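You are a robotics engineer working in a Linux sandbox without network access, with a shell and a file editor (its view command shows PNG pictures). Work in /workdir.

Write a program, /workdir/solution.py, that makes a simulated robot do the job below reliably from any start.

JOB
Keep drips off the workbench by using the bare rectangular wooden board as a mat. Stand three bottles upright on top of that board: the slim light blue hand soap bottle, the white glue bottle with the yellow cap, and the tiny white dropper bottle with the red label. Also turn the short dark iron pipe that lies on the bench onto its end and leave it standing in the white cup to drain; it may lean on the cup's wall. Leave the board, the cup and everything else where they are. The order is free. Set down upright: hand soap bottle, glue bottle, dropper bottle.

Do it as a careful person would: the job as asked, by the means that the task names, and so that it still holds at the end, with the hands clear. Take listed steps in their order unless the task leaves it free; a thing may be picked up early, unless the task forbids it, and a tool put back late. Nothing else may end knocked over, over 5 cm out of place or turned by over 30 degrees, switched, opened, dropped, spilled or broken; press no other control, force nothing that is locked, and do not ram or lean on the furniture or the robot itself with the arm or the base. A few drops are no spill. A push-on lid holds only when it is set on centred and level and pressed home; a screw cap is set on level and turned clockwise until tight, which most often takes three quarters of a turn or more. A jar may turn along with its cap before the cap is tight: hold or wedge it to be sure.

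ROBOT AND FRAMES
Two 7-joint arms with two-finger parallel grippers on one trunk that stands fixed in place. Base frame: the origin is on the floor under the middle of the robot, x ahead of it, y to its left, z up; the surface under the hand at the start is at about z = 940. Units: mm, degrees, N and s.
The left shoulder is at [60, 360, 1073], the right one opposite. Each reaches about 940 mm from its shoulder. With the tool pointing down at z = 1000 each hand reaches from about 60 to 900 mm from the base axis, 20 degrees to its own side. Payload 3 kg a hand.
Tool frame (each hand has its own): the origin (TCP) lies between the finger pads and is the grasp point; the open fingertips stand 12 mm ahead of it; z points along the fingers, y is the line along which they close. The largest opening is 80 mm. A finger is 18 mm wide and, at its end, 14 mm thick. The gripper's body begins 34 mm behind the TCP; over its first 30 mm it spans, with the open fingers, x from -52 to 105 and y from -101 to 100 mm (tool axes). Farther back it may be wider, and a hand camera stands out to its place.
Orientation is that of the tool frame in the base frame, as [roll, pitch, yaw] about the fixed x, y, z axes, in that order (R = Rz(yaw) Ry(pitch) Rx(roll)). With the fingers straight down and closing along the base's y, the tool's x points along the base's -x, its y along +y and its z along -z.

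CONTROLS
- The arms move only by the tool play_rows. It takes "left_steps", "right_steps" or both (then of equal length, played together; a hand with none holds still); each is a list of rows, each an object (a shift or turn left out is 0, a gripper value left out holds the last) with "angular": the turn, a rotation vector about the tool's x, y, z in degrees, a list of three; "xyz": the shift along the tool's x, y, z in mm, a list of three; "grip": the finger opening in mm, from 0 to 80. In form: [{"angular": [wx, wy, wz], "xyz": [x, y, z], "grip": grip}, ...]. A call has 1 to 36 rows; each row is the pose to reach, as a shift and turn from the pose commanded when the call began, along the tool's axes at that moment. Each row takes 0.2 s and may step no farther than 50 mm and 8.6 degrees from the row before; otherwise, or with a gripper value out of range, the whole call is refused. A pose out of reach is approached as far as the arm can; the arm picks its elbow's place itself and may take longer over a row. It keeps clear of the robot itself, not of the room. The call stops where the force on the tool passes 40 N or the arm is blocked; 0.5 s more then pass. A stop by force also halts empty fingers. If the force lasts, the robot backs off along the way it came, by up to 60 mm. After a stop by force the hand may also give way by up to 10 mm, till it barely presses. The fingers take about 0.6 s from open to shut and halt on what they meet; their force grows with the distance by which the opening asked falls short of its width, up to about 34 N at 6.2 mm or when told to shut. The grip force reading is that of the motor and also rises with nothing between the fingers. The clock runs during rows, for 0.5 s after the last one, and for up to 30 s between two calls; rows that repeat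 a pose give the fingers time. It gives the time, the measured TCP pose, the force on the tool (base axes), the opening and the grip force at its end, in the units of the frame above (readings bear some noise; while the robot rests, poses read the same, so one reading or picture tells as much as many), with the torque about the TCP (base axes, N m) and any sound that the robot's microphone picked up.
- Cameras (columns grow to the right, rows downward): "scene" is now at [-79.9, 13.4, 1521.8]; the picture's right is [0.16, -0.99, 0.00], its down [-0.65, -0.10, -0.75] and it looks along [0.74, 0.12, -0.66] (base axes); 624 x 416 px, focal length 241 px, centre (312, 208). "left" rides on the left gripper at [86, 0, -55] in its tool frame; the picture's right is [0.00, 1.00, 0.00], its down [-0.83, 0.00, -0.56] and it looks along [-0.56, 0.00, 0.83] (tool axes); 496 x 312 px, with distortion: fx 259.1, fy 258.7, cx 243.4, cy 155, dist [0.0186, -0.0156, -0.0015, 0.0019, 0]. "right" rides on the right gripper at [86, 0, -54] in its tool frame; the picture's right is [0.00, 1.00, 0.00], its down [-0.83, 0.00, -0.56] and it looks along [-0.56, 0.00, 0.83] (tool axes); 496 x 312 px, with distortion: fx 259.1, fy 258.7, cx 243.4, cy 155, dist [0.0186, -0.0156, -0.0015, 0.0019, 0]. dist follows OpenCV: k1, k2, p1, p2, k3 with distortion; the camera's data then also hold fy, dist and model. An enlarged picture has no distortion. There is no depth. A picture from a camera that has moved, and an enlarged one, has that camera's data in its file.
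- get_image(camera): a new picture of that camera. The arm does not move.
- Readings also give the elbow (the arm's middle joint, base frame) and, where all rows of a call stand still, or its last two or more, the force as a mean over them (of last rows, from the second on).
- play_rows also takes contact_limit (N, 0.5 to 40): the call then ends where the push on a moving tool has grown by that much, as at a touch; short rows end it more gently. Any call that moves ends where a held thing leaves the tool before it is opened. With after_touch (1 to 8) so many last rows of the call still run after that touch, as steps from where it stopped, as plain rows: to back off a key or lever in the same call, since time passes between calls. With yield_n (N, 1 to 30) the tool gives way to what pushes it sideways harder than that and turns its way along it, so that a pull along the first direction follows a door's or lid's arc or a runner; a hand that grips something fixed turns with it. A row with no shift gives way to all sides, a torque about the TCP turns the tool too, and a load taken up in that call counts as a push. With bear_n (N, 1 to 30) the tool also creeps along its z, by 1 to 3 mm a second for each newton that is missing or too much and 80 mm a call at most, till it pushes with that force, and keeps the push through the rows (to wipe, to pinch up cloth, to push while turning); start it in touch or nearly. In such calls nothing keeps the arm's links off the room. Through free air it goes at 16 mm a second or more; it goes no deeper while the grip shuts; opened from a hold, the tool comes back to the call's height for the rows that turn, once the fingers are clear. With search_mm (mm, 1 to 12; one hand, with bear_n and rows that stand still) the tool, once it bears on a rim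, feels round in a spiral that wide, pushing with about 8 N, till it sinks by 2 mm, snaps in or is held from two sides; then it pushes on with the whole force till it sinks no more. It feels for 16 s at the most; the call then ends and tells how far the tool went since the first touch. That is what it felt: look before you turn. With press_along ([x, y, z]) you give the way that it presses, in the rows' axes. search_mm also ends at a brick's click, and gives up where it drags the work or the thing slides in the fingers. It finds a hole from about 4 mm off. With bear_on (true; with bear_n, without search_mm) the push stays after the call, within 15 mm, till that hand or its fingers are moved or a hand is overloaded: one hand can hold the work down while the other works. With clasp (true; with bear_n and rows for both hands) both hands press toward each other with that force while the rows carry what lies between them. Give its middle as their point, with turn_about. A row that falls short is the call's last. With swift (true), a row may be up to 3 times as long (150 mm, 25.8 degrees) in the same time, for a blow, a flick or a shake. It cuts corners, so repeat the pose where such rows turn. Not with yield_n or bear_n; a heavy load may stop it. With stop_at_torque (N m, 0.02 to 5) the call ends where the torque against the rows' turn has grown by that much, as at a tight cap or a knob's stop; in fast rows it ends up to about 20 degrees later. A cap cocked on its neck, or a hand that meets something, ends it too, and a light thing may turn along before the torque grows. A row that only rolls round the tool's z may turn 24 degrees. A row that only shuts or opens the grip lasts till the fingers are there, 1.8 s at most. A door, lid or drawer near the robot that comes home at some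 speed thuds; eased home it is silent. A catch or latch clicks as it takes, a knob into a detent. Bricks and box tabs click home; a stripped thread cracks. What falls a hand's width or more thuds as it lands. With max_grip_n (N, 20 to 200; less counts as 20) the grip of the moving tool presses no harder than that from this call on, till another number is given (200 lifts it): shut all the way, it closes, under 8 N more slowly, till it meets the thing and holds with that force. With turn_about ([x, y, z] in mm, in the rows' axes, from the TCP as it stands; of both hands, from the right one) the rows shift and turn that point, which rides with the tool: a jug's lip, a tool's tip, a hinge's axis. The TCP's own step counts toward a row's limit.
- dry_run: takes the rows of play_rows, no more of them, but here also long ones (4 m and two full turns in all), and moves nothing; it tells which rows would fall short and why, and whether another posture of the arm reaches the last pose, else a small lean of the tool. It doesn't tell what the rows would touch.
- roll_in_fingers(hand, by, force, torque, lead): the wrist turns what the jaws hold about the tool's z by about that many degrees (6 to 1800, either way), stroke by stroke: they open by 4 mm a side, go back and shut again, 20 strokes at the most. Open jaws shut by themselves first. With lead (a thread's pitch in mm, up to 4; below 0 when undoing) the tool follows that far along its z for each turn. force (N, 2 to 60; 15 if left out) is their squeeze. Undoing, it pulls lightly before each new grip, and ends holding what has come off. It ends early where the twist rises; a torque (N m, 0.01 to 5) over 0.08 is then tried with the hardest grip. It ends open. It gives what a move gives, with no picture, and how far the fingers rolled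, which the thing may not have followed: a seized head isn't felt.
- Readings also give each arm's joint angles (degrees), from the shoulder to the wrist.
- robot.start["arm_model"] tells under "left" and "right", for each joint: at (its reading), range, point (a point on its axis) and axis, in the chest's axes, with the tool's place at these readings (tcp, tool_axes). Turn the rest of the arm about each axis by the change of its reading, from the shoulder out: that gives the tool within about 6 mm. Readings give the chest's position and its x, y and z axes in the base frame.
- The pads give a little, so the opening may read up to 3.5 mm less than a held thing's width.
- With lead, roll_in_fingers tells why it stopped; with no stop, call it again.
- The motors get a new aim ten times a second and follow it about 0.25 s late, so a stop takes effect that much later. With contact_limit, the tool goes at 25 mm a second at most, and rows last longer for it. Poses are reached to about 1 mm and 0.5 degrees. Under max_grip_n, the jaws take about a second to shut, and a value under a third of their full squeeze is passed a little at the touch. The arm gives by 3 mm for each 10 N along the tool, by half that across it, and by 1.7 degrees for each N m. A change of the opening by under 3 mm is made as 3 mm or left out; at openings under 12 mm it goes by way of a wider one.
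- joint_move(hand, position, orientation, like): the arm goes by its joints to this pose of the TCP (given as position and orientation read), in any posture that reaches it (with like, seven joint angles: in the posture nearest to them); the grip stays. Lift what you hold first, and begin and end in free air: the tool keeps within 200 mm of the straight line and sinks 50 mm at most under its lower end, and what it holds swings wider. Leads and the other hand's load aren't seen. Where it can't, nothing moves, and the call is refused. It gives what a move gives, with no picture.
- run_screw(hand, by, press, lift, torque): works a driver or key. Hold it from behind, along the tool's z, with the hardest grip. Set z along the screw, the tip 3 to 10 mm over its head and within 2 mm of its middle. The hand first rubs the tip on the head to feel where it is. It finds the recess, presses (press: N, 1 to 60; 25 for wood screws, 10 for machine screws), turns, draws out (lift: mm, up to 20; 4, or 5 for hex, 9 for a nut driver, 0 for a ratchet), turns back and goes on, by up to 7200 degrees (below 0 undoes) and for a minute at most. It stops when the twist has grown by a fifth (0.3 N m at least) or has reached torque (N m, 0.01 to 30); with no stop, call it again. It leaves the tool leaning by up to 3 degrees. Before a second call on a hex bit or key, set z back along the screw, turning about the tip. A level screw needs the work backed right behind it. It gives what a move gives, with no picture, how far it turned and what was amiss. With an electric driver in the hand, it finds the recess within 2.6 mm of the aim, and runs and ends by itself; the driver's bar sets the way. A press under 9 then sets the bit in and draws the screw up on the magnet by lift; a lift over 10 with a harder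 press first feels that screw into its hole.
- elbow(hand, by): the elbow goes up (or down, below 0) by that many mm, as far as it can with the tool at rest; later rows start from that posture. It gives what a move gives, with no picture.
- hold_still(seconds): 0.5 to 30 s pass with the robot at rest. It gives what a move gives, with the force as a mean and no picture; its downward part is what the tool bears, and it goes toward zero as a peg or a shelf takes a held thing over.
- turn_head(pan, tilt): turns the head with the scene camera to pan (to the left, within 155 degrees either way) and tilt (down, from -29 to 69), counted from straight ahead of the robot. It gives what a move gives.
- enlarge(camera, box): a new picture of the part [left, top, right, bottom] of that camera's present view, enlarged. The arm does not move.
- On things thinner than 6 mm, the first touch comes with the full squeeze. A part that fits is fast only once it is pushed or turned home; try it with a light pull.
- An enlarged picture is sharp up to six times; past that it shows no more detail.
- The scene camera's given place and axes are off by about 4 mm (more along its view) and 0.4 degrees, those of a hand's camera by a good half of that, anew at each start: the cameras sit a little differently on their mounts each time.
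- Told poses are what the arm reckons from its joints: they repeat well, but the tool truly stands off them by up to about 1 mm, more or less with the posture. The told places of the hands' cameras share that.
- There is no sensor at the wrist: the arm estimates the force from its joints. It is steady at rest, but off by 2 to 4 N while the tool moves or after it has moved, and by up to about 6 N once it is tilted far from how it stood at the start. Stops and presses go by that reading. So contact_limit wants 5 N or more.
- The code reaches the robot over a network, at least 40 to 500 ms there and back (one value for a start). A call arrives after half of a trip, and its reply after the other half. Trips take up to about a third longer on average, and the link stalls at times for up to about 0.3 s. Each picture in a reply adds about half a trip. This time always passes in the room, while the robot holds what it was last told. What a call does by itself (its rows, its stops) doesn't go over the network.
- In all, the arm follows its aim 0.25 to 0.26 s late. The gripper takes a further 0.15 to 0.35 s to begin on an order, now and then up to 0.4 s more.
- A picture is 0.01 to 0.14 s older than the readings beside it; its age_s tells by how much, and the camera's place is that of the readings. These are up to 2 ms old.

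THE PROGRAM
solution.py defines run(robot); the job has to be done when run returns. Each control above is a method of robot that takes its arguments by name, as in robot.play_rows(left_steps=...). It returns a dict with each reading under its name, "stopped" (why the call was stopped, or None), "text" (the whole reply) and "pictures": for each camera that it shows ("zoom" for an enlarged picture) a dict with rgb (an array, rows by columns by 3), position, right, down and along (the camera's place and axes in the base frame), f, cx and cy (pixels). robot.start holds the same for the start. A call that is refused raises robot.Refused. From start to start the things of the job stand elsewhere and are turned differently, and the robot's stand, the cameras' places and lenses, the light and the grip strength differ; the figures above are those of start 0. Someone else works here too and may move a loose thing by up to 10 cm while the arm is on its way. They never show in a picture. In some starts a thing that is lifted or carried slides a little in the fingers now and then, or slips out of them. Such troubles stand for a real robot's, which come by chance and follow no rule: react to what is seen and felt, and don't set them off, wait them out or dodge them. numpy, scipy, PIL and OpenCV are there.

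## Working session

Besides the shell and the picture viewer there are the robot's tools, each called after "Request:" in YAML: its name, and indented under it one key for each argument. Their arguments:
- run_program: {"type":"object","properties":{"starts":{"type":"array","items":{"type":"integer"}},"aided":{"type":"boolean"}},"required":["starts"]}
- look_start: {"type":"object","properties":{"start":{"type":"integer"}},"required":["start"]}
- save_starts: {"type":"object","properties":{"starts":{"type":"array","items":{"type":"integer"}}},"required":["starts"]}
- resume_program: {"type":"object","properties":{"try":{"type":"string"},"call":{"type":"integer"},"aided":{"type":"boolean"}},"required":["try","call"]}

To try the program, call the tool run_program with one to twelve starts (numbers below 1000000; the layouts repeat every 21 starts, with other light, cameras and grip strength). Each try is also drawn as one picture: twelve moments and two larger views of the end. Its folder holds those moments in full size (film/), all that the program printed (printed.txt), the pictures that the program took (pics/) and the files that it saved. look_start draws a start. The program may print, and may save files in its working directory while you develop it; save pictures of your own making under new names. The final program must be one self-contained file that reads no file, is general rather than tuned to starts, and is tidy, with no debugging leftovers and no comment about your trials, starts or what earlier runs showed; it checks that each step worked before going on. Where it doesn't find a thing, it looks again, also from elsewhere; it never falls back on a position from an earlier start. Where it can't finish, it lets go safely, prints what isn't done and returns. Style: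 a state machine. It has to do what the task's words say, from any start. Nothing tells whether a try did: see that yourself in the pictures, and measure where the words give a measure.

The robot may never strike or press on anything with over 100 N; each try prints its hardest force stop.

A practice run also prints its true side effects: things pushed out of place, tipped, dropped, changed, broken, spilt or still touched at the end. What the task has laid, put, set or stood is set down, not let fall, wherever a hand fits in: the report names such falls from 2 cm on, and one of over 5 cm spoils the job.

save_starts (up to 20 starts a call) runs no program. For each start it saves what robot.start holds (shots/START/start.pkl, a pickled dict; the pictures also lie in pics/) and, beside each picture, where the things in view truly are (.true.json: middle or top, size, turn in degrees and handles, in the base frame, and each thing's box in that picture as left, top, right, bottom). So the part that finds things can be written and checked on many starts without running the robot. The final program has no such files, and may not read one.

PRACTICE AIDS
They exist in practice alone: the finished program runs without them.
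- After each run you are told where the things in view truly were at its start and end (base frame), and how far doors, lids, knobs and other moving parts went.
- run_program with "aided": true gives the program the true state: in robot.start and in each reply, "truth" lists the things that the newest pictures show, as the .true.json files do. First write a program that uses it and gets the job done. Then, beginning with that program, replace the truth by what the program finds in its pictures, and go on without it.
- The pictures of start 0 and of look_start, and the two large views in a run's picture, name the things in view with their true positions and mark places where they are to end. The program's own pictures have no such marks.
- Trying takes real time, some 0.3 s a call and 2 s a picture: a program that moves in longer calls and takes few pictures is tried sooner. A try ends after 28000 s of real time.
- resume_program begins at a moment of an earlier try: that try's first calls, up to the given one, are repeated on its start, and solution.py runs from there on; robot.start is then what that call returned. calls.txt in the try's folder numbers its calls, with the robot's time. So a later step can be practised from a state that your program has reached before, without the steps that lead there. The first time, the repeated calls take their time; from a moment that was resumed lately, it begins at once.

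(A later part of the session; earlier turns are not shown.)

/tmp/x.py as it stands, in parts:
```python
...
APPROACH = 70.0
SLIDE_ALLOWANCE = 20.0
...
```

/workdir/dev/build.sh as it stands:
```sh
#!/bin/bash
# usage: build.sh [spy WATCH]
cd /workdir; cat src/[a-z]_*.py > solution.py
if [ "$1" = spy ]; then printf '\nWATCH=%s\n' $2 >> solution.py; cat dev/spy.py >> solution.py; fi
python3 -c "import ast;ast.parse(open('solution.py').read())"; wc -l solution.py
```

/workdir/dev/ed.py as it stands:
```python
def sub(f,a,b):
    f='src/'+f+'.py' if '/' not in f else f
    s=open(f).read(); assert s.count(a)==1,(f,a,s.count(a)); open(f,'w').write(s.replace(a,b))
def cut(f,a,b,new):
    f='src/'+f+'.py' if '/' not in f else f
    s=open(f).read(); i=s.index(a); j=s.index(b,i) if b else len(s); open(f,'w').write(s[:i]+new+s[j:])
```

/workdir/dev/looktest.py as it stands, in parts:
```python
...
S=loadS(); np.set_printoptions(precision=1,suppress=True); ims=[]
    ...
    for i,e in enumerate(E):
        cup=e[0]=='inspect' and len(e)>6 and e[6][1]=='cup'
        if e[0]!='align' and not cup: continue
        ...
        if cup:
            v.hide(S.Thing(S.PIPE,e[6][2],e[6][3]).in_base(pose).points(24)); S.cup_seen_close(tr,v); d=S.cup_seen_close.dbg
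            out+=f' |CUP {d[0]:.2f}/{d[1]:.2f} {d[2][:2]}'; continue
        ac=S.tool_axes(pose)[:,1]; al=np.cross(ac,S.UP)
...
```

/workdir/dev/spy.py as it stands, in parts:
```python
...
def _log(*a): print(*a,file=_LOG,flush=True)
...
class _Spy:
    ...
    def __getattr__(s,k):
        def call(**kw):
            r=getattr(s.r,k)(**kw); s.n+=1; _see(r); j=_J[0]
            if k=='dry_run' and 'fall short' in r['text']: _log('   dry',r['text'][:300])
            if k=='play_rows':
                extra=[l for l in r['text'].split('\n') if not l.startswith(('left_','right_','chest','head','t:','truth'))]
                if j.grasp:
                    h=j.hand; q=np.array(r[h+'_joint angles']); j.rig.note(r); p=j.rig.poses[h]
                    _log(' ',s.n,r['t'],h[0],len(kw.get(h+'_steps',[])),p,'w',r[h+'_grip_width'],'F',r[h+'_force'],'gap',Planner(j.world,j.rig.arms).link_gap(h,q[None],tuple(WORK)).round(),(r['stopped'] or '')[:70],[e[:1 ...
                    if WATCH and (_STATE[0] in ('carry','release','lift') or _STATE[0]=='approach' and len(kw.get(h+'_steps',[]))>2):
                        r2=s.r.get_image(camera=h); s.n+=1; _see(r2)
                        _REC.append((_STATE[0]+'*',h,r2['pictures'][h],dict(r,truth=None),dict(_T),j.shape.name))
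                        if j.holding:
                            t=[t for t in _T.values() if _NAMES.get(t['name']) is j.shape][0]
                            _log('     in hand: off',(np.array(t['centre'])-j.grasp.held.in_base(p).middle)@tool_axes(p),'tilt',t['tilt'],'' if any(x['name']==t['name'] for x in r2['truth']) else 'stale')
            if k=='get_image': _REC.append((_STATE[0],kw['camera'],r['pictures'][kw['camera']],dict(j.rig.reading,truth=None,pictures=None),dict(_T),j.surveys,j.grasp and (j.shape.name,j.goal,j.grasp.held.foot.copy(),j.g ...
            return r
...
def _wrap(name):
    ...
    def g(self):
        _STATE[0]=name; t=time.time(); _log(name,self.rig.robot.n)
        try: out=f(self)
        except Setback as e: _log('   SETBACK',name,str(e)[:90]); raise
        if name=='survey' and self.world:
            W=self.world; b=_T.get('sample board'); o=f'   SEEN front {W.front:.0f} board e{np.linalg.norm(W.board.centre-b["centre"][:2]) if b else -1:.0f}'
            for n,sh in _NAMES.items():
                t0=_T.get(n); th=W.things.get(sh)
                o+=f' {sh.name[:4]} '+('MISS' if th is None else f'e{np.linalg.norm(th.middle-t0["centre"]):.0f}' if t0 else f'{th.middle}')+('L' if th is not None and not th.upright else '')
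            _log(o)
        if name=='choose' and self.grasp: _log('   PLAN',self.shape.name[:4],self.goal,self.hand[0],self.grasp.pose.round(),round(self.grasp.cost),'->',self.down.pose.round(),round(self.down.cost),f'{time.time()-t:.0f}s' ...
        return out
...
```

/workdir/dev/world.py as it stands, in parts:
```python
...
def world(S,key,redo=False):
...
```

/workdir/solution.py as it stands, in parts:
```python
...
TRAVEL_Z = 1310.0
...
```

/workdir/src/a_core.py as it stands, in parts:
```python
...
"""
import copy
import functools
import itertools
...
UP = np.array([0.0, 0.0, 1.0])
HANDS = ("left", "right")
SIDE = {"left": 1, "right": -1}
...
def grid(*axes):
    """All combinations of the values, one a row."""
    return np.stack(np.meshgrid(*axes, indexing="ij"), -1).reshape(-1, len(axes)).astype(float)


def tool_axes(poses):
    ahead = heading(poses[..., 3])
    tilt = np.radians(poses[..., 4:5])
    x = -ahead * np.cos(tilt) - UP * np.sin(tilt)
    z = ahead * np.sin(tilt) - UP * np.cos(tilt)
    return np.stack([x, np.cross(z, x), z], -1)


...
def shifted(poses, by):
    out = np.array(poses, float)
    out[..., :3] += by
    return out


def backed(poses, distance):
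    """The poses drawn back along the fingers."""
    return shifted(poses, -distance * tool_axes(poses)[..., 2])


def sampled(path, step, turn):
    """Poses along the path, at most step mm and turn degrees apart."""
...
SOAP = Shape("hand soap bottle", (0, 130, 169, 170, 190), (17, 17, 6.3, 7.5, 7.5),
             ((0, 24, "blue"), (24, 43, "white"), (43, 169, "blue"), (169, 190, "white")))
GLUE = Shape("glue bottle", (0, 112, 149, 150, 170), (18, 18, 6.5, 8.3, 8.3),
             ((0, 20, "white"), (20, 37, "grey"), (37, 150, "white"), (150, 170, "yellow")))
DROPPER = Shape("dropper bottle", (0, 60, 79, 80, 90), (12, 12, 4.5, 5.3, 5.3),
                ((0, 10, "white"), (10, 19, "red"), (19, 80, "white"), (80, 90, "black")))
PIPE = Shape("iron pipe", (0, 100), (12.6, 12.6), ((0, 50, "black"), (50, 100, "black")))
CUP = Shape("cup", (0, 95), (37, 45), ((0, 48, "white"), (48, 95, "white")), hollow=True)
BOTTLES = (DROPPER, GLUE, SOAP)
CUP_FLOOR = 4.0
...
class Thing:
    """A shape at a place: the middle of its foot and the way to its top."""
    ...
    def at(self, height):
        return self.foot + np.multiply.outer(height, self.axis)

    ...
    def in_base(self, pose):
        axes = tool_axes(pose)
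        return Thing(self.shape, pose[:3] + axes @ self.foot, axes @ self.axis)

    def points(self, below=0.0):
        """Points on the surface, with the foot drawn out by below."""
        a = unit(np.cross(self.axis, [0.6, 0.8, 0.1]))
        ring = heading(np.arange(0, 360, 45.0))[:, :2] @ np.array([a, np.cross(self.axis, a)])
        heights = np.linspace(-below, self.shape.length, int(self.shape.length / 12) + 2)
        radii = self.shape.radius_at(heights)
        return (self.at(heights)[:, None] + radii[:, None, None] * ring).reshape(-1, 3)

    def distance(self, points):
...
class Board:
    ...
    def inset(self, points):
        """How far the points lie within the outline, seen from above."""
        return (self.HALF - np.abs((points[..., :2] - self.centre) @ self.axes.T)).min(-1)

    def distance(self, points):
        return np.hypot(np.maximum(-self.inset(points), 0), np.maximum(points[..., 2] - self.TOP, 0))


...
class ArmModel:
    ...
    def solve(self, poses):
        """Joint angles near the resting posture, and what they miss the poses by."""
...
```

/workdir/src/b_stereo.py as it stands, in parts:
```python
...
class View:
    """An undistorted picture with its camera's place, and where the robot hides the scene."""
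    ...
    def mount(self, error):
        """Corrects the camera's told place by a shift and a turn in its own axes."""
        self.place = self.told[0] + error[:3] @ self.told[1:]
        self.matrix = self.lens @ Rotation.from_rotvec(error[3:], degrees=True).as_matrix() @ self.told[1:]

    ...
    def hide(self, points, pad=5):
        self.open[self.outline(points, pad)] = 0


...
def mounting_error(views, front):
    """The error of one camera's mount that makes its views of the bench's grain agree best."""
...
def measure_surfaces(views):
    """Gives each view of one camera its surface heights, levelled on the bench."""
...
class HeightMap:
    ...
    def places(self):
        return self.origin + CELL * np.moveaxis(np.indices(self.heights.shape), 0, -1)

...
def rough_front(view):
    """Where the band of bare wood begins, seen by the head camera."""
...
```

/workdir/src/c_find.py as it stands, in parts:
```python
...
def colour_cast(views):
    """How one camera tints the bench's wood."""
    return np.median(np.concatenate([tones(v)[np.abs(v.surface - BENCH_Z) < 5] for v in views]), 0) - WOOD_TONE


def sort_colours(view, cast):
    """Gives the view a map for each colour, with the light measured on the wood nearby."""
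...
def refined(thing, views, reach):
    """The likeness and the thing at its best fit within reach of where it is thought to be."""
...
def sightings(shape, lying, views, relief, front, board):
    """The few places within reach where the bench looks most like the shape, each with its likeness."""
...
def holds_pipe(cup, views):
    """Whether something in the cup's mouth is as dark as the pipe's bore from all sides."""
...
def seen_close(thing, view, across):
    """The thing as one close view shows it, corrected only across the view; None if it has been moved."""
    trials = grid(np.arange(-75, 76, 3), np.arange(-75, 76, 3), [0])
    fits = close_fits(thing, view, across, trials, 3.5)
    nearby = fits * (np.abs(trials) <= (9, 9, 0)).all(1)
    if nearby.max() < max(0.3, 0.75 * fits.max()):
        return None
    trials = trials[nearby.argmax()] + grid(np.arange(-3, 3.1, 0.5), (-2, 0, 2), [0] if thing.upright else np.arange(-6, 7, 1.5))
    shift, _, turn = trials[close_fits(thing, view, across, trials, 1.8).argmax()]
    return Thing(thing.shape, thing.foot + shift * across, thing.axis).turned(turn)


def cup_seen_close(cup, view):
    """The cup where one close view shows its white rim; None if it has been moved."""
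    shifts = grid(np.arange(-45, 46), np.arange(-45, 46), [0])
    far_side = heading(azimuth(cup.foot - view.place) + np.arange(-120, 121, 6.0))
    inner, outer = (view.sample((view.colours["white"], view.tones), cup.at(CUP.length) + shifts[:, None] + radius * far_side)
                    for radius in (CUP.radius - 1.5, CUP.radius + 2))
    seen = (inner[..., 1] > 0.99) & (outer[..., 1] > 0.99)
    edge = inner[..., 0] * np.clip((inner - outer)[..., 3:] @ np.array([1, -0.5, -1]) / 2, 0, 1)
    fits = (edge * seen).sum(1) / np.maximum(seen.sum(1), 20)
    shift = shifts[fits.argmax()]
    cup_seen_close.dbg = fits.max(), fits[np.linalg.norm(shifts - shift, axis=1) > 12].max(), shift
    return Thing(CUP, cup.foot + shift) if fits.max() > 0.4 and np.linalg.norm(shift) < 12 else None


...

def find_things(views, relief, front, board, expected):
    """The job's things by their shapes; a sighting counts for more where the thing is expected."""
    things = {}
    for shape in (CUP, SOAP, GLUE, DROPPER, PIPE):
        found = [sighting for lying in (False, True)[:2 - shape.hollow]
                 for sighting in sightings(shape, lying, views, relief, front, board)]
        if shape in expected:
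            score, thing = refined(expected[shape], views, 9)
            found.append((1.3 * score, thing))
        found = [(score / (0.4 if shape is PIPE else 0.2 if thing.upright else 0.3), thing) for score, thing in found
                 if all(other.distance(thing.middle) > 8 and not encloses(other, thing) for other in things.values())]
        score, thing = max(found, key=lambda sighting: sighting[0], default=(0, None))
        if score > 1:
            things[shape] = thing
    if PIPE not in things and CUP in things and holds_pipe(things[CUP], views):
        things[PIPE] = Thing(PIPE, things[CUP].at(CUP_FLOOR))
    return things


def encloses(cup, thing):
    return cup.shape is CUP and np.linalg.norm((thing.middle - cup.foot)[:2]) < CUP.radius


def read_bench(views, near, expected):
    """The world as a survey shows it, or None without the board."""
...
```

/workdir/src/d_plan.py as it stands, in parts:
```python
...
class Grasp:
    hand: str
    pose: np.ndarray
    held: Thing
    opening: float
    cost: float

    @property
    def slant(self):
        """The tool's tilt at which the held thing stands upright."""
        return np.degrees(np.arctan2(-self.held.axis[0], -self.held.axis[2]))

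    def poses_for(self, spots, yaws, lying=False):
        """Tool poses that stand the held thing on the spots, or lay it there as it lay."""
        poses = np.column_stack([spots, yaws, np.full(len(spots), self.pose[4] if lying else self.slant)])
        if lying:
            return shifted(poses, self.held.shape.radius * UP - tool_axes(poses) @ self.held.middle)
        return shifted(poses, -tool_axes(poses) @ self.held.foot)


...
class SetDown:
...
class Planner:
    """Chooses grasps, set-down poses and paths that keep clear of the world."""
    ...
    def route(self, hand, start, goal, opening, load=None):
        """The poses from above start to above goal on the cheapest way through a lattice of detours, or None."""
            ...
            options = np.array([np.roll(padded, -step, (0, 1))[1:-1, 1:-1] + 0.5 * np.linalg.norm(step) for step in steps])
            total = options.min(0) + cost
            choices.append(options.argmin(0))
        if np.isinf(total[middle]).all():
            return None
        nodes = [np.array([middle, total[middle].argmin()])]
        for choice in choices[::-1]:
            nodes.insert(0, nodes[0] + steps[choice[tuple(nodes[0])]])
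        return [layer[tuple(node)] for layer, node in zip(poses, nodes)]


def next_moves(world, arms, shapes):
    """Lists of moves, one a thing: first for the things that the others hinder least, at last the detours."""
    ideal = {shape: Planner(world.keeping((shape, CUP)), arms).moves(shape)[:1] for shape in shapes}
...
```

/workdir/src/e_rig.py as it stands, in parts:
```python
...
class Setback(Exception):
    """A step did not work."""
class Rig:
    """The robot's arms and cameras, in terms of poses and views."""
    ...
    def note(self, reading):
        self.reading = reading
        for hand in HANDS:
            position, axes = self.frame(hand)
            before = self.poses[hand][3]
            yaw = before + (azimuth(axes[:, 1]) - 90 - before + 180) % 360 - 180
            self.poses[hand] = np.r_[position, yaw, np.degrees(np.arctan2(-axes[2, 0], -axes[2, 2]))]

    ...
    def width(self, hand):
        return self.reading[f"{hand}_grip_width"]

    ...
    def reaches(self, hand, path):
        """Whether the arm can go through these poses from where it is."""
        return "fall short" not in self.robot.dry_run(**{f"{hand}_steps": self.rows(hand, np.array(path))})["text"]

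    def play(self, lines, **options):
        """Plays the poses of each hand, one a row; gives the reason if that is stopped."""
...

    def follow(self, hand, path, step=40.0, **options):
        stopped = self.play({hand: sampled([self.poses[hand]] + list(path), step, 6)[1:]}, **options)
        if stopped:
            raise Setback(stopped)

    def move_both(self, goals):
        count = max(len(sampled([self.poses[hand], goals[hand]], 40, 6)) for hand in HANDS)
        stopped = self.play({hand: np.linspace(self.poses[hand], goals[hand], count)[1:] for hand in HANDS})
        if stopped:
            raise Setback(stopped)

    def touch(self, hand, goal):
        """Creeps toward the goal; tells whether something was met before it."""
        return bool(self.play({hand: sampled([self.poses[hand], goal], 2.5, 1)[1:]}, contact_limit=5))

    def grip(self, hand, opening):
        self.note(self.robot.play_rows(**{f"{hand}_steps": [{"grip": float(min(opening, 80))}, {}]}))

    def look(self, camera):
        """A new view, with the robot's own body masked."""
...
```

View /workdir/dev/m1.png

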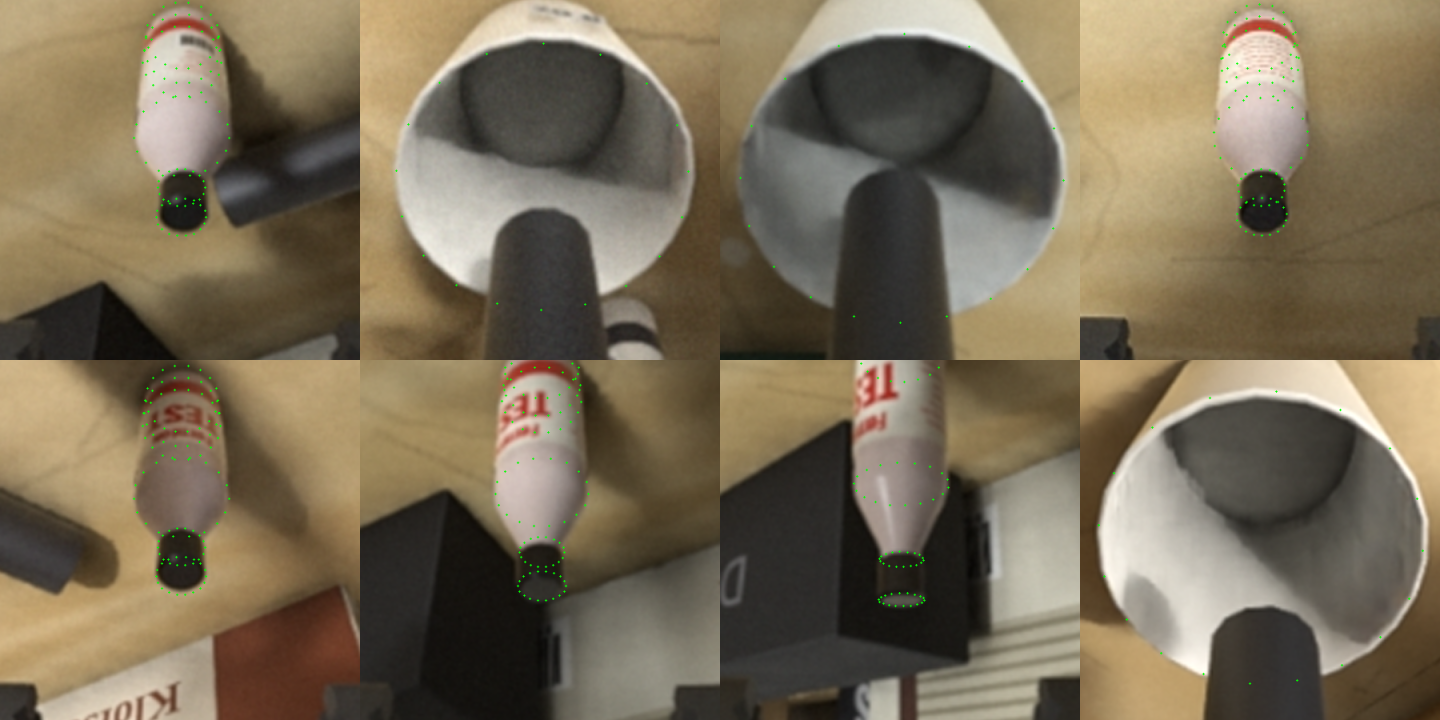

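```bash
cd /workdir; PYTHONPATH=dev python3 - <<'E'
from ed import *
sub('c_find','max(0.3, 0.75 * fits.max())','max(0.25, 0.62 * fits.max())')
sub('c_find','''    cup_seen_close.dbg = fits.max(), fits[np.linalg.norm(shifts - shift, axis=1) > 12].max(), shift
''','')
sub('c_find','''    shifts = grid(np.arange(-45, 46), np.arange(-45, 46), [0])
''','''    shifts = grid(np.arange(-30, 31), np.arange(-30, 31), [0])
''')
cut('c_find','def find_things','def encloses','''def find_things(views, relief, front, board, expected):
    """The job's things by their shapes; a sighting counts for more where the thing is expected."""
    things = {}
    for shape in (CUP, SOAP, GLUE, DROPPER, PIPE):
        found = [sighting for lying in (False, True)[:2 - shape.hollow]
                 for sighting in sightings(shape, lying, views, relief, front, board)]
        if shape in expected:
            score, thing = refined(expected[shape], views, 9)
            found.append((1.3 * score, thing))
        found = [(score / (0.42 if shape is PIPE else 0.2 if thing.upright else 0.31), thing) for score, thing in found
                 if all(other.distance(thing.middle) > 8 and not encloses(other, thing) for other in things.values())]
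        if shape is PIPE and CUP in things and holds_pipe(things[CUP], views):
            found.append((1.2, Thing(PIPE, things[CUP].at(CUP_FLOOR))))
        score, thing = max(found, key=lambda sighting: sighting[0], default=(0, None))
        if score > 1:
            things[shape] = thing
    return things


''')
sub('a_core','import copy\n','import contextlib\nimport copy\n')
sub('e_rig','''    def touch(self''','''    def unwind(self, hand):
        """Brings the arm back to its usual posture if it has drifted far from it."""
        usual = self.arms[hand].solve(self.poses[hand][None])[0][0]
        if np.abs(usual - self.reading[f"{hand}_joint angles"]).max() > 40:
            pose = {key: self.reading[f"{hand}_{key}"] for key in ("position", "orientation")}
            with contextlib.suppress(self.robot.Refused):
                self.note(self.robot.joint_move(hand=hand, like=usual.tolist(), **pose))

    def touch(self''')
E
cat > src/f_job.py <<'E'
# ---------------------------------------------------------- the state machine

WORK = (PIPE,) + BOTTLES
MAX_SURVEYS = 40
MAX_FRUITLESS = 4
MAX_SETBACKS = 6
LIFT = 34.0


def is_placed(world, shape):
    thing, cup = world.things.get(shape), world.things.get(CUP)
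    if thing is None or not thing.upright:
        return False
    if shape is PIPE:
        return cup is not None and encloses(cup, thing)
    return thing.foot[2] > Board.TOP - 10 and world.board.inset(thing.foot) > shape.radius


def thinned(way):
    return way[:-1:len(way) // 12 + 1] + way[-1:]


class Job:
    """Each state is a method that does one step, checks it and returns the next state.

    calibrate -> survey -> choose -> approach -> align -> take -> lift -> carry -> lower -> release -> withdraw,
    and from there to survey again, until choose finds nothing left to do. A setback leads to recover.
    """

    def __init__(self, robot):
        self.rig = Rig(robot)
        self.near = rough_front(View("scene", robot.start["pictures"]["scene"]))
        self.casts = {}
        self.world = None
        self.surveys = self.fruitless = self.setbacks = 0
        self.failed_grasps = []
        self.grasp = self.down = self.goal = self.way_in = self.way_over = self.way_out = None
        self.held_width = None

    def run(self):
        state = self.calibrate
        while state is not None:
            try:
                state = state()
            except (Setback, self.rig.robot.Refused) as setback:
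                print(f"{state.__name__}: {setback}")
                self.setbacks += 1
                state = self.recover if self.setbacks < MAX_SETBACKS else self.finish

    # ---- helpers

    @property
    def hand(self):
        return self.grasp.hand

    @property
    def shape(self):
        return self.grasp.held.shape

    @property
    def pose(self):
        return self.rig.poses[self.hand]

    @property
    def holding(self):
        return self.held_width is not None and 8 < self.rig.width(self.hand) < 2 * self.shape.radius + 6

    def check_hold(self):
        if not self.holding:
            raise Setback(f"the {self.shape.name} is not in the fingers")

    def rest_pose(self, hand):
        return np.array([max(self.near + 60, 350), SIDE[hand] * 430, TRAVEL_Z, 0, 5.0])

    def scan(self, stations):
        """Views from both hands at each station: x, a shift in y, yaw and tilt."""
        views = {hand: [] for hand in HANDS}
        for x, shift, yaw, tilt in stations:
            self.rig.move_both({hand: np.array([x, SIDE[hand] * 255 - 10 + shift, TRAVEL_Z, yaw, tilt]) for hand in HANDS})
            for hand in HANDS:
                views[hand].append(self.rig.look(hand))
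        return views

    def close_view(self):
        view = self.rig.look(self.hand)
        sort_colours(view, self.casts[self.hand])
        return view

    def travel(self, way, goal, step):
        for leg in (way[:1], way[1:], [goal]):
            self.rig.follow(self.hand, leg, step)

    def adopt(self, moves):
        """Takes up the best of the moves for which there is a clear way that the arm can follow."""
        planner, shunned = Planner(self.world, self.rig.arms), list(self.failed_grasps)
        for _ in range(min(len(moves), 8)):
            move = min(moves, key=lambda m: m.cost + sum(6 for pose in shunned if np.abs(pose - m.grasp.pose).max() < 16))
            grasp, down = move.grasp, move.down
            shunned.append(grasp.pose)
            ready = backed(grasp.pose, APPROACH)
            way_in = planner.route(grasp.hand, self.rig.poses[grasp.hand], ready, grasp.opening)
            way_over = way_in and planner.carrying_route(grasp, shifted(grasp.pose, LIFT * UP), down)
            if way_over and self.rig.reaches(grasp.hand, thinned(way_in) + [ready, grasp.pose] + thinned(way_over)
                                             + [down.pose, backed(down.pose, APPROACH)]):
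                self.grasp, self.down, self.goal, self.way_in, self.way_over = grasp, down, move.goal, way_in, way_over
                return True
        return False

    def turn_back(self):
        """Makes the place where the thing was taken the goal."""
        self.goal, self.down = "back", SetDown(self.grasp.pose, 40, self.grasp.opening, 0)

    # ---- states

    def calibrate(self):
        """Measures how each hand camera sits on its mount."""
        x = min(self.near + 180, 590)
        views = self.scan([(x - 60, -60, 0, 5), (x - 60, 60, -50, 0), (x + 40, 60, 0, 20), (x - 40, 0, 0, -15),
                           (x, -60, 50, 0), (x + 40, -60, 0, 5)])
        for hand in HANDS:
            self.rig.mounts[hand] = mounting_error(views[hand], self.near + 70)
        return self.survey

    def survey(self):
        """Maps the bench and finds the things, which also checks what has been set down.

        After a survey that led to nothing, the next one looks from other places.
        """
        self.grasp = None
        aside = (0, 45, -55, 15)[self.fruitless % 4]
        self.surveys += 1
        self.fruitless += 1
        for hand in HANDS:
            self.rig.unwind(hand)
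        rows = np.linspace(self.near + 60, min(self.near + 300, 660), 4)
        views = self.scan([(x, aside + shift * (-1) ** row, 0, 5) for row, x in enumerate(rows) for shift in (-110, 0, 110)])
        self.rig.move_both({hand: self.rest_pose(hand) for hand in HANDS})
        for hand in HANDS:
            measure_surfaces(views[hand])
            self.casts[hand] = colour_cast(views[hand])
            for view in views[hand]:
                sort_colours(view, self.casts[hand])
        self.world = read_bench(views["left"] + views["right"], self.near, self.world.things if self.world else {})
        self.setbacks = 0
        return self.choose

    def choose(self):
        """Picks the next move; while a thing is missing, it looks again first."""
        if self.world is not None:
            left = [shape for shape in WORK if not is_placed(self.world, shape)]
            if not left or self.surveys >= MAX_SURVEYS:
                return self.finish
            found = [shape for shape in left if shape in self.world.things and (shape is not PIPE or CUP in self.world.things)]
            if (found == left or self.fruitless > 1) and any(map(self.adopt, next_moves(self.world, self.rig.arms, found))):
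                self.fruitless = 0
                return self.approach
        return self.survey if self.fruitless < MAX_FRUITLESS else self.finish

    def approach(self):
        self.way_out = []
        self.failed_grasps.append(self.grasp.pose.copy())
        self.rig.grip(self.hand, self.grasp.opening)
        self.travel(self.way_in, backed(self.grasp.pose, APPROACH), 40)
        return self.align

    def align(self):
        """Makes sure that the thing is still there, and aims at it."""
        expected = self.world.things[self.shape]
        seen = seen_close(expected, self.close_view(), tool_axes(self.pose)[:, 1])
        if seen is None:
            raise Setback(f"the {self.shape.name} is not where it was")
        self.grasp.pose[:3] += seen.middle - expected.middle
        self.rig.follow(self.hand, [backed(self.grasp.pose, APPROACH)], 20)
        return self.take

    def take(self):
        self.way_out = [self.pose]
        self.rig.follow(self.hand, [self.grasp.pose], 5, contact_limit=9)
        self.rig.grip(self.hand, 0)
        self.held_width = self.rig.width(self.hand)
        self.check_hold()
        self.failed_grasps.pop()
        return self.lift

    def lift(self):
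        """Raises the thing; one that slides in the fingers is put back, to be taken anew."""
        self.way_out = []
        start = self.pose
        for height, step in ((start[2] + LIFT, 10), (self.way_over[0][2], 25)):
            self.rig.follow(self.hand, [shifted(start, (height - start[2]) * UP)], step)
            self.check_hold()
            if abs(self.rig.width(self.hand) - self.held_width) > 0.6:
                self.turn_back()
                return self.lower
        return self.carry

    def carry(self):
        """Brings the thing over its goal; over the cup, makes sure that it is still there, and aims at it."""
        self.travel(self.way_over, self.down.above, 25)
        self.check_hold()
        if self.goal == "cup":
            view, expected = self.close_view(), self.world.things[CUP]
            view.hide(self.grasp.held.in_base(self.pose).points(SLIDE_ALLOWANCE))
            seen = cup_seen_close(expected, view)
            if seen is None:
                raise Setback("the cup is not where it was")
            self.down.pose[:3] += seen.foot - expected.foot
            self.rig.follow(self.hand, [self.down.above], 20)
        return self.lower

    def lower(self):
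        """Lowers the thing until it rests: two touches at one height tell that it does."""
        height = np.inf
        for _ in range(6):
            if not self.rig.touch(self.hand, shifted(self.down.pose, -8 * UP)):
                raise Setback(f"nothing bears the {self.shape.name}")
            self.check_hold()
            height, before = self.pose[2], height
            if abs(height - before) < 2:
                break
        if height > self.down.pose[2] + GRASP_DEPTH + 14:
            raise Setback(f"something is in the way of the {self.shape.name}")
        return self.release

    def release(self):
        self.way_out = [backed(self.pose, APPROACH)]
        self.world.things[self.shape] = self.grasp.held.in_base(self.down.pose)
        self.held_width = None
        self.rig.grip(self.hand, self.down.opening)
        if self.rig.width(self.hand) < self.down.opening - 5:
            raise Setback("the fingers did not open")
        return self.withdraw

    def withdraw(self):
        way_out, self.way_out = self.way_out, []
        self.rig.follow(self.hand, way_out, 15)
        rest = self.rest_pose(self.hand)
        way = Planner(self.world, self.rig.arms).route(self.hand, self.pose, rest, self.rig.width(self.hand))
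        self.travel(way or [shifted(self.pose, 60 * UP), rest], rest, 40)
        self.rig.grip(self.hand, 80)
        return self.survey

    def recover(self):
        """Puts back what the hand still holds, or failing that sets it down below; then makes way for a new survey."""
        if self.grasp is None:
            return self.survey if self.fruitless < MAX_FRUITLESS else self.finish
        if not self.holding:
            self.held_width = None
            if self.way_out:
                self.rig.grip(self.hand, self.grasp.opening)
            return self.withdraw
        if self.goal == "back":
            self.rig.touch(self.hand, shifted(self.pose, -300 * UP))
            return self.release
        self.turn_back()
        self.way_over = Planner(self.world, self.rig.arms).carrying_route(self.grasp, self.pose, self.down)
        return self.carry if self.way_over else self.recover

    def finish(self):
        left = [shape.name for shape in WORK if self.world is None or not is_placed(self.world, shape)]
        print("Not done: " + ", ".join(left) + "." if left else "Done.")
        return None


def run(robot):
    Job(robot).run()
E
PYTHONPATH=dev python3 - <<'E'
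from ed import *
sub('d_plan','''    opening: float
    cost: float


@dataclass
class Move''','''    opening: float
    cost: float

    @property
    def above(self):
        return shifted(self.pose, self.rise * UP)


@dataclass
class Move''')
sub('d_plan','''        return [layer[tuple(node)] for layer, node in zip(poses, nodes)]
''','''        return [layer[tuple(node)] for layer, node in zip(poses, nodes)]

    def carrying_route(self, grasp, start, down):
        return self.route(grasp.hand, start, down.above, 2 * grasp.held.shape.radius, grasp.held)
''')
sub('e_rig','''    def follow(self, hand, path, step=40.0, **options):
        stopped = self.play({hand: sampled([self.poses[hand]] + list(path), step, 6)[1:]}, **options)
''','''    def follow(self, hand, path, step, **options):
        stopped = path and self.play({hand: sampled([self.poses[hand]] + path, step, 6)[1:]}, **options)
''')
E
```

```text
(no output)
```

```bash
cd /workdir; PYTHONPATH=dev python3 - <<'E'
from ed import *
sub('f_job','''        self.failed_grasps = []
''','''        self.failed_grasps, self.slid = [], []
''')
sub('f_job','''            if abs(self.rig.width(self.hand) - self.held_width) > 0.6:
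                self.turn_back()
''','''            if abs(self.rig.width(self.hand) - self.held_width) > 0.6 and self.slid.count(self.shape) < 2:
                self.slid.append(self.shape)
                self.turn_back()
''')
sub('dev/looktest.py',"cup=e[0]=='inspect'","cup=e[0] in('inspect','carry')")
sub('dev/looktest.py',"""S.cup_seen_close(tr,v); d=S.cup_seen_close.dbg
            out+=f' |CUP {d[0]:.2f}/{d[1]:.2f} {d[2][:2]}'; continue""","""d=S.cup_seen_close(tr,v)
            out+=f' |CUP {d and (d.foot-tr.foot)[:2]}'; continue""")
sub('dev/spy.py',"        if name=='choose' and self.grasp:","""        if name=='lift' and self.goal=='back': _log('   SETBACK slid, put back')
        if name=='choose' and self.grasp:""")
sub('dev/spy.py',"            if k=='dry_run' and","""            if k=='joint_move': _log('   SETBACK joint_move',kw['hand'],j.rig.reading[kw['hand']+'_joint angles'],r['stopped'])
            if k=='dry_run' and""")
sub('dev/brief.py',"[:170])","[:125])")
E
dev/build.sh spy True; python3 -m pyflakes solution.py 2>/dev/null | head
```

```text
1554 solution.py
```

Request:
run_program:
  starts: [25,33,55,38]
  aided: true

```text
start 25: the program ran to its end; ended at 931 s after 586 calls; force stops 0; side effects: none; picture: runs/013_start25/film.png
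truly, at the start (base frame, mm): hand cleaner bottle middle [934.0, 370.0, 1035.0], turned 179.0 degrees; sample board middle [699.0, -7.0, 959.0], turned 100.0 degrees; wood glue bottle middle [940.0, -89.0, 1025.0], turned 77.0 degrees; water test dropper bottle middle [698.0, 259.0, 985.0], turned 35.0 degrees; iron pipe nipple middle [816.0, 297.0, 953.0], turned 42.0 degrees; mixing cup middle [660.0, -401.0, 988.0], turned 143.0 degrees
truly, at the end (base frame, mm): hand cleaner bottle middle [720.0, 53.0, 1073.0], turned 135.0 degrees; sample board middle [699.0, -7.0, 959.0], turned 100.0 degrees; wood glue bottle middle [746.0, -62.0, 1063.0], turned 76.0 degrees; water test dropper bottle middle [660.0, 45.0, 1023.0], turned 35.0 degrees; iron pipe nipple middle [659.0, -400.0, 994.0], turned -63.0 degrees; mixing cup middle [660.0, -401.0, 988.0], turned 143.0 degrees; shop rag middle [714.0, 484.0, 960.0], its own corners [[648.0, 562.0, 943.0], [635.0, 456.0, 947.0], [715.0, 377.0, 947.0], [781.0, 532.0, 943.0]], 39% lying open
truly, parts that move: torch gas knob turns from 0 (shut) to 120 (open) degrees: 0 at the start, 0 to 0 on the way, 0 at the end; heater cold valve turns from 0 (shut) to 90 (open) degrees: 90 at the start, 90 to 90 on the way, 90 at the end; heater hot valve turns from 0 (shut) to 90 (open) degrees: 90 at the start, 90 to 90 on the way, 90 at the end
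take: stopped in row 11 (left hand): the force on the tool changed by as much as was asked; the commanded pose now lies on the row's line, as far along as the tool got
take: stopped in row 12 (left hand): the force on the tool changed by as much as was asked; the commanded pose now lies on the row's line, as far along as the tool got
Done.

start 33: the program ran to its end; ended at 999 s after 637 calls; force stops 0; side effects: none; picture: runs/013_start33/film.png
truly, at the start (base frame, mm): hand cleaner bottle middle [375.0, 298.0, 1035.0], turned -124.0 degrees; sample board middle [363.0, 29.0, 959.0], turned -100.0 degrees; wood glue bottle middle [419.0, -392.0, 1025.0], turned 88.0 degrees; water test dropper bottle middle [449.0, 313.0, 985.0], turned -120.0 degrees; iron pipe nipple middle [437.0, 223.0, 953.0], turned -151.0 degrees; mixing cup middle [271.0, -209.0, 988.0], turned -109.0 degrees; green tape roll middle [620.0, 90.0, 1199.0], turned -90.0 degrees; spa filter box middle [620.0, 180.0, 1057.0], turned -90.0 degrees; water heater cord middle [796.0, 127.0, 1312.0]; primer spray can middle [565.0, -238.0, 1035.0], turned -90.0 degrees; torch igniter button middle [561.0, 542.0, 1270.0], slid to -0.0 (shut 0.0, open 4.0); torch gas knob middle [554.0, 542.0, 1225.0], turned to 0.0 degrees (shut 0.0, open 120.0); linseed oil bottle middle [620.0, -306.0, 1050.0], turned -90.0 degrees; laser level middle [590.0, 453.0, 1025.0], turned -90.0 degrees; fuse pack middle [501.0, -193.0, 982.0], turned -90.0 degrees; level mount middle [673.0, 407.0, 990.0], turned -90.0 degrees
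truly, at the end (base frame, mm): hand cleaner bottle middle [404.0, 85.0, 1073.0], turned -99.0 degrees; sample board middle [363.0, 29.0, 959.0], turned -100.0 degrees; wood glue bottle middle [386.0, -38.0, 1063.0], turned 129.0 degrees; water test dropper bottle middle [343.0, 93.0, 1023.0], turned -134.0 degrees; mixing cup middle [271.0, -209.0, 988.0], turned -109.0 degrees; torch gas knob middle [554.0, 542.0, 1225.0], turned to 0.0 degrees (shut 0.0, open 120.0); leak finder can middle [480.0, 530.0, 1025.0], turned -100.0 degrees; cutting oil can middle [460.0, 571.0, 1030.0], turned -80.0 degrees; fire starter box middle [514.0, -514.0, 1045.0], turned -90.0 degrees; propane torch middle [580.0, 550.0, 1186.0], turned -90.0 degrees; shop rag middle [364.0, 484.0, 960.0], its own corners [[298.0, 562.0, 943.0], [285.0, 456.0, 947.0], [365.0, 377.0, 947.0], [431.0, 532.0, 943.0]], 39% lying open; laser level middle [590.0, 453.0, 1025.0], turned -90.0 degrees; emery cloth pack middle [500.0, 638.0, 1025.0], turned -90.0 degrees; primer spray can middle [565.0, -238.0, 1035.0], turned -90.0 degrees; iron tee middle [503.0, -313.0, 951.0], turned -70.0 degrees; linseed oil bottle middle [620.0, -306.0, 1050.0], turned -90.0 degrees
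truly, parts that move: torch igniter button slides from 0 (shut) to 4 (open) mm: -0 at the start, -0 to -0 on the way, -0 at the end; torch gas knob turns from 0 (shut) to 120 (open) degrees: 0 at the start, 0 to 0 on the way, 0 at the end
carry: stopped in row 14 (left hand): the held thing left the tool; the commanded pose is now the measured one
take: the iron pipe is not in the fingers
Done.

start 55: the program ran to its end; ended at 1061 s after 635 calls; force stops 0; side effects: none; picture: runs/013_start55/film.png
truly, at the start (base frame, mm): hand cleaner bottle middle [734.0, 259.0, 1035.0], turned 135.0 degrees; sample board middle [642.0, -17.0, 959.0], turned 89.0 degrees; wood glue bottle middle [936.0, -203.0, 1025.0], turned -88.0 degrees; water test dropper bottle middle [790.0, 113.0, 985.0], turned -77.0 degrees; iron pipe nipple middle [736.0, 158.0, 953.0], turned -5.0 degrees; mixing cup middle [624.0, -284.0, 988.0], turned -178.0 degrees
truly, at the end (base frame, mm): hand cleaner bottle middle [613.0, -13.0, 1073.0], turned 120.0 degrees; sample board middle [642.0, -17.0, 959.0], turned 89.0 degrees; wood glue bottle middle [677.0, -76.0, 1063.0], turned -42.0 degrees; water test dropper bottle middle [615.0, -74.0, 1023.0], turned -80.0 degrees; iron pipe nipple middle [795.0, -95.0, 953.0], turned -100.0 degrees; mixing cup middle [624.0, -284.0, 988.0], turned -178.0 degrees; shop rag middle [714.0, 434.0, 960.0], its own corners [[648.0, 512.0, 943.0], [635.0, 406.0, 947.0], [715.0, 327.0, 947.0], [781.0, 482.0, 943.0]], 39% lying open; screwdriver middle [600.0, 582.0, 953.0], turned -86.0 degrees; torch gas knob middle [904.0, 492.0, 1225.0], turned to 0.0 degrees (shut 0.0, open 120.0); torch igniter button middle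 [911.0, 492.0, 1270.0], slid to -0.0 (shut 0.0, open 4.0); cutting oil can middle [810.0, 521.0, 1030.0], turned -80.0 degrees
truly, parts that move: torch gas knob turns from 0 (shut) to 120 (open) degrees: 0 at the start, 0 to 0 on the way, 0 at the end; heater cold valve turns from 0 (shut) to 90 (open) degrees: 90 at the start, 90 to 90 on the way, 90 at the end; torch igniter button slides from 0 (shut) to 4 (open) mm: -0 at the start, -0 to -0 on the way, -0 at the end
carry: stopped in row 16 (left hand): the held thing left the tool; the commanded pose is now the measured one
carry: stopped in row 5 (left hand): the held thing left the tool; the commanded pose is now the measured one
carry: stopped in row 36 (right hand): the held thing left the tool; the commanded pose is now the measured one
Not done: iron pipe.

start 38: the program ran to its end; ended at 942 s after 520 calls; force stops 0; side effects: none; picture: runs/013_start38/film.png
truly, at the start (base frame, mm): hand cleaner bottle middle [827.0, 194.0, 1035.0], turned -12.0 degrees; sample board middle [698.0, -51.0, 959.0], turned -98.0 degrees; wood glue bottle middle [804.0, -524.0, 1025.0], turned 90.0 degrees; water test dropper bottle middle [631.0, 216.0, 985.0], turned 0.0 degrees; iron pipe nipple middle [846.0, 76.0, 953.0], turned 163.0 degrees; mixing cup middle [701.0, -491.0, 988.0], turned 22.0 degrees; shop rag middle [764.0, 384.0, 960.0], its own corners [[698.0, 462.0, 943.0], [685.0, 356.0, 947.0], [765.0, 277.0, 947.0], [831.0, 432.0, 943.0]], 39% lying open; leak finder can middle [880.0, 430.0, 1025.0], turned -100.0 degrees
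truly, at the end (base frame, mm): hand cleaner bottle middle [668.0, -48.0, 1073.0], turned -28.0 degrees; sample board middle [698.0, -51.0, 959.0], turned -98.0 degrees; wood glue bottle middle [722.0, -116.0, 1063.0], turned 91.0 degrees; water test dropper bottle middle [677.0, 11.0, 1023.0], turned 0.0 degrees; iron pipe nipple middle [696.0, -490.0, 994.0], turned -26.0 degrees; mixing cup middle [698.0, -490.0, 988.0], turned 20.0 degrees; screwdriver middle [650.0, 532.0, 953.0], turned -86.0 degrees; shop rag middle [764.0, 384.0, 960.0], its own corners [[698.0, 462.0, 943.0], [685.0, 356.0, 947.0], [765.0, 277.0, 947.0], [831.0, 432.0, 943.0]], 39% lying open; torch gas knob middle [954.0, 442.0, 1225.0], turned to 0.0 degrees (shut 0.0, open 120.0); cutting oil can middle [860.0, 471.0, 1030.0], turned -80.0 degrees; combination wrench middle [740.0, 550.0, 944.0], turned -70.0 degrees
truly, parts that move: torch igniter button slides from 0 (shut) to 4 (open) mm: -0 at the start, -0 to -0 on the way, -0 at the end; torch gas knob turns from 0 (shut) to 120 (open) degrees: 0 at the start, 0 to 0 on the way, 0 at the end
align: the iron pipe is not where it was
Done.
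```

```bash
cd /workdir; python3 dev/brief.py 013 | grep -v " dry"; grep -c dry runs/013*/log.txt
```

```text
== 013_start25
 PLAN iron end l [790 274 957 42 25] 11 -> [ 628 155 1025 -90 -65] 11 54s
 PLAN iron cup r [ 629 162 1015 -0 10] 5 -> [ 658 -403 1019 -0 10] 15 37s
 PLAN drop board l [ 698 259 1005 0 0] 2 -> [ 661 45 1043 0 -0] 1 37s
 PLAN glue board r [ 937 -88 1099 -0 60] 18 -> [ 743 -61 1137 -0 60] 2 36s
 PLAN hand board l [ 932 371 1112 -22 55] 19 -> [ 722 57 1150 -30 55] 3 31s
     lift off [15, 0, 12] tilt 1 w 18.9 > 14.7
 SETBACK slid, put back
 SETBACK joint_move right [-70.2, -38.2, 38.3, 109.7, 25.9, 96.8, -33.2] None
 PLAN hand board l [ 933 371 1105 -30 50] 17 -> [ 722 57 1143 -30 50] 3 31s
 SETBACK take stopped in row 11 (left hand): the force on the tool changed by as much as was asked; the
 PLAN hand board l [ 933 371 1105 -30 50] 17 -> [ 722 57 1143 -30 50] 3 30s
 SETBACK take stopped in row 12 (left hand): the force on the tool changed by as much as was asked; the
 PLAN hand board l [ 934 372 1119 -30 70] 22 -> [ 722 57 1157 -75 70] 4 31s
== 013_start33
 PLAN drop board l [ 449 313 1005 -30 -10] 5 -> [ 343 92 1043 -30 -10] 2 54s
 SETBACK joint_move left [20.8, -49.5, -18, 123.5, -14.5, 99.5, 5.5] None
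 PLAN glue board r [ 419 -390 1085 -60 20] 6 -> [ 384 -37 1123 -30 20] 2 44s
     lift off [10, 0, 29] tilt 0 w 23.2 > 14.8
 SETBACK slid, put back
 PLAN glue board r [ 419 -391 1085 -60 30] 8 -> [ 384 -37 1123 -30 30] 2 38s
 PLAN hand board l [ 375 298 1105 0 0] 2 -> [ 333 33 1143 -15 -0] 5 38s
 SETBACK carry stopped in row 14 (left hand): the held thing left the tool; the commanded pose is now the
 PLAN hand board l [ 347 173 1105 -60 10] 3 -> [ 395 27 1143 -75 10] 13 37s
 SETBACK slid, put back
 PLAN hand board l [ 347 173 1105 0 0] 2 -> [ 403 83 1143 30 -0] 4 38s
 SETBACK joint_move right [-75.7, -58.2, 27.3, 121.8, 28.9, 108.1, -49.5] None
 PLAN iron end l [419 213 956 29 10] 15 -> [ 280 238 1010 -135 -80] 18 38s
 SETBACK take the iron pipe is not in the fingers
 PLAN iron end l [445 280 957 49 30] 11 -> [ 324 244 1025 60 -60] 11 34s
 PLAN iron cup l [ 321 242 1015 -30 -10] 4 -> [ 271 -208 1019 0 -10] 19 32s
== 013_start38
 PLAN drop board l [ 631 217 1005 0 0] 2 -> [ 678 12 1043 0 -0] 1 36s
 PLAN glue board r [ 805 -526 1085 -0 30] 3 -> [ 724 -116 1123 -0 30] 1 33s
 PLAN hand board l [ 828 194 1105 0 20] 3 -> [ 670 -48 1143 -15 20] 5 32s
 PLAN iron open l [846 77 957 -17 20] 7 -> [759 160 957 -15 20] 12 47s
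 PLAN iron end l [726 170 957 -15 30] 9 -> [ 681 124 1025 60 -60] 9 36s
 MOVED iron pipe nipple [759, 160, 953] -> [709, 102, 953] yaw 165 -125 tilt 132 in approach
 MOVED iron pipe nipple [709, 102, 953] -> [696, 101, 953] yaw -125 -125 tilt 94 in approach
 SETBACK align the iron pipe is not where it was
 PLAN iron end l [716 128 957 56 -45] 8 -> [ 675 122 1025 -30 45] 8 32s
 PLAN iron cup r [ 680 122 1015 45 10] 4 -> [ 701 -492 1019 45 10] 15 30s
 MOVED mixing cup [701, -491, 988] -> [698, -490, 988] yaw 22 20 tilt 0 in release
== 013_start55
 PLAN drop board l [ 790 113 1005 -45 10] 3 -> [ 614 -75 1043 -45 10] 3 38s
 PLAN glue board r [ 934 -203 1085 -15 50] 10 -> [ 676 -77 1123 30 50] 3 35s
 MOVED primer spray can [915, -288, 1035] -> [919, -289, 1036] yaw -90 -90 tilt 2 in take
 MOVED primer spray can [918, -289, 1036] -> [915, -288, 1035] yaw -90 -90 tilt 0 in lift
 SETBACK joint_move right [-123.3, 40.5, 138.5, 108.6, -27.7, 97.6, 16.6] None
 PLAN hand board l [ 738 258 1105 0 10] 2 -> [ 616 -15 1143 -15 10] 6 33s
 PLAN iron end l [702 160 956 -5 15] 13 -> [ 630 164 1025 75 -75] 9 32s
 SETBACK carry stopped in row 16 (left hand): the held thing left the tool; the commanded pose is now the
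 PLAN iron end l [635 243 957 84 -45] 9 -> [ 628 159 1025 15 45] 10 32s
 SETBACK carry stopped in row 5 (left hand): the held thing left the tool; the commanded pose is now the
 PLAN iron end l [659 238 957 80 -45] 9 -> [ 624 159 1025 15 45] 10 31s
 SETBACK joint_move left [37.7, -32.1, -32.5, 109.8, -17.4, 92.8, 6.7] None
 SETBACK joint_move right [-67.1, -35.7, 37.4, 109.2, 23.8, 95.5, -31.1] None
 PLAN iron cup r [ 630 161 1015 -0 10] 5 -> [ 625 -284 1019 -0 10] 15 29s
     carry ['heard: thud']
 SETBACK carry stopped in row 36 (right hand): the held thing left the tool; the commanded pose is now th
 SEEN front 559 board e5 hand e1 glue e2 drop e0 iron MISS cup e3
 SETBACK joint_move right [-63.9, -34.7, 35.8, 109.6, 22.3, 94.5, -29.7] None
 SEEN front 559 board e5 hand e1 glue e2 drop e0 iron MISS cup e3
 SEEN front 559 board e5 hand e1 glue e2 drop e1 iron MISS cup e2
 SEEN front 559 board e5 hand e0 glue e2 drop e0 iron MISS cup e3
runs/013_start25/log.txt:1
runs/013_start33/log.txt:0
runs/013_start38/log.txt:1
runs/013_start55/log.txt:0
```

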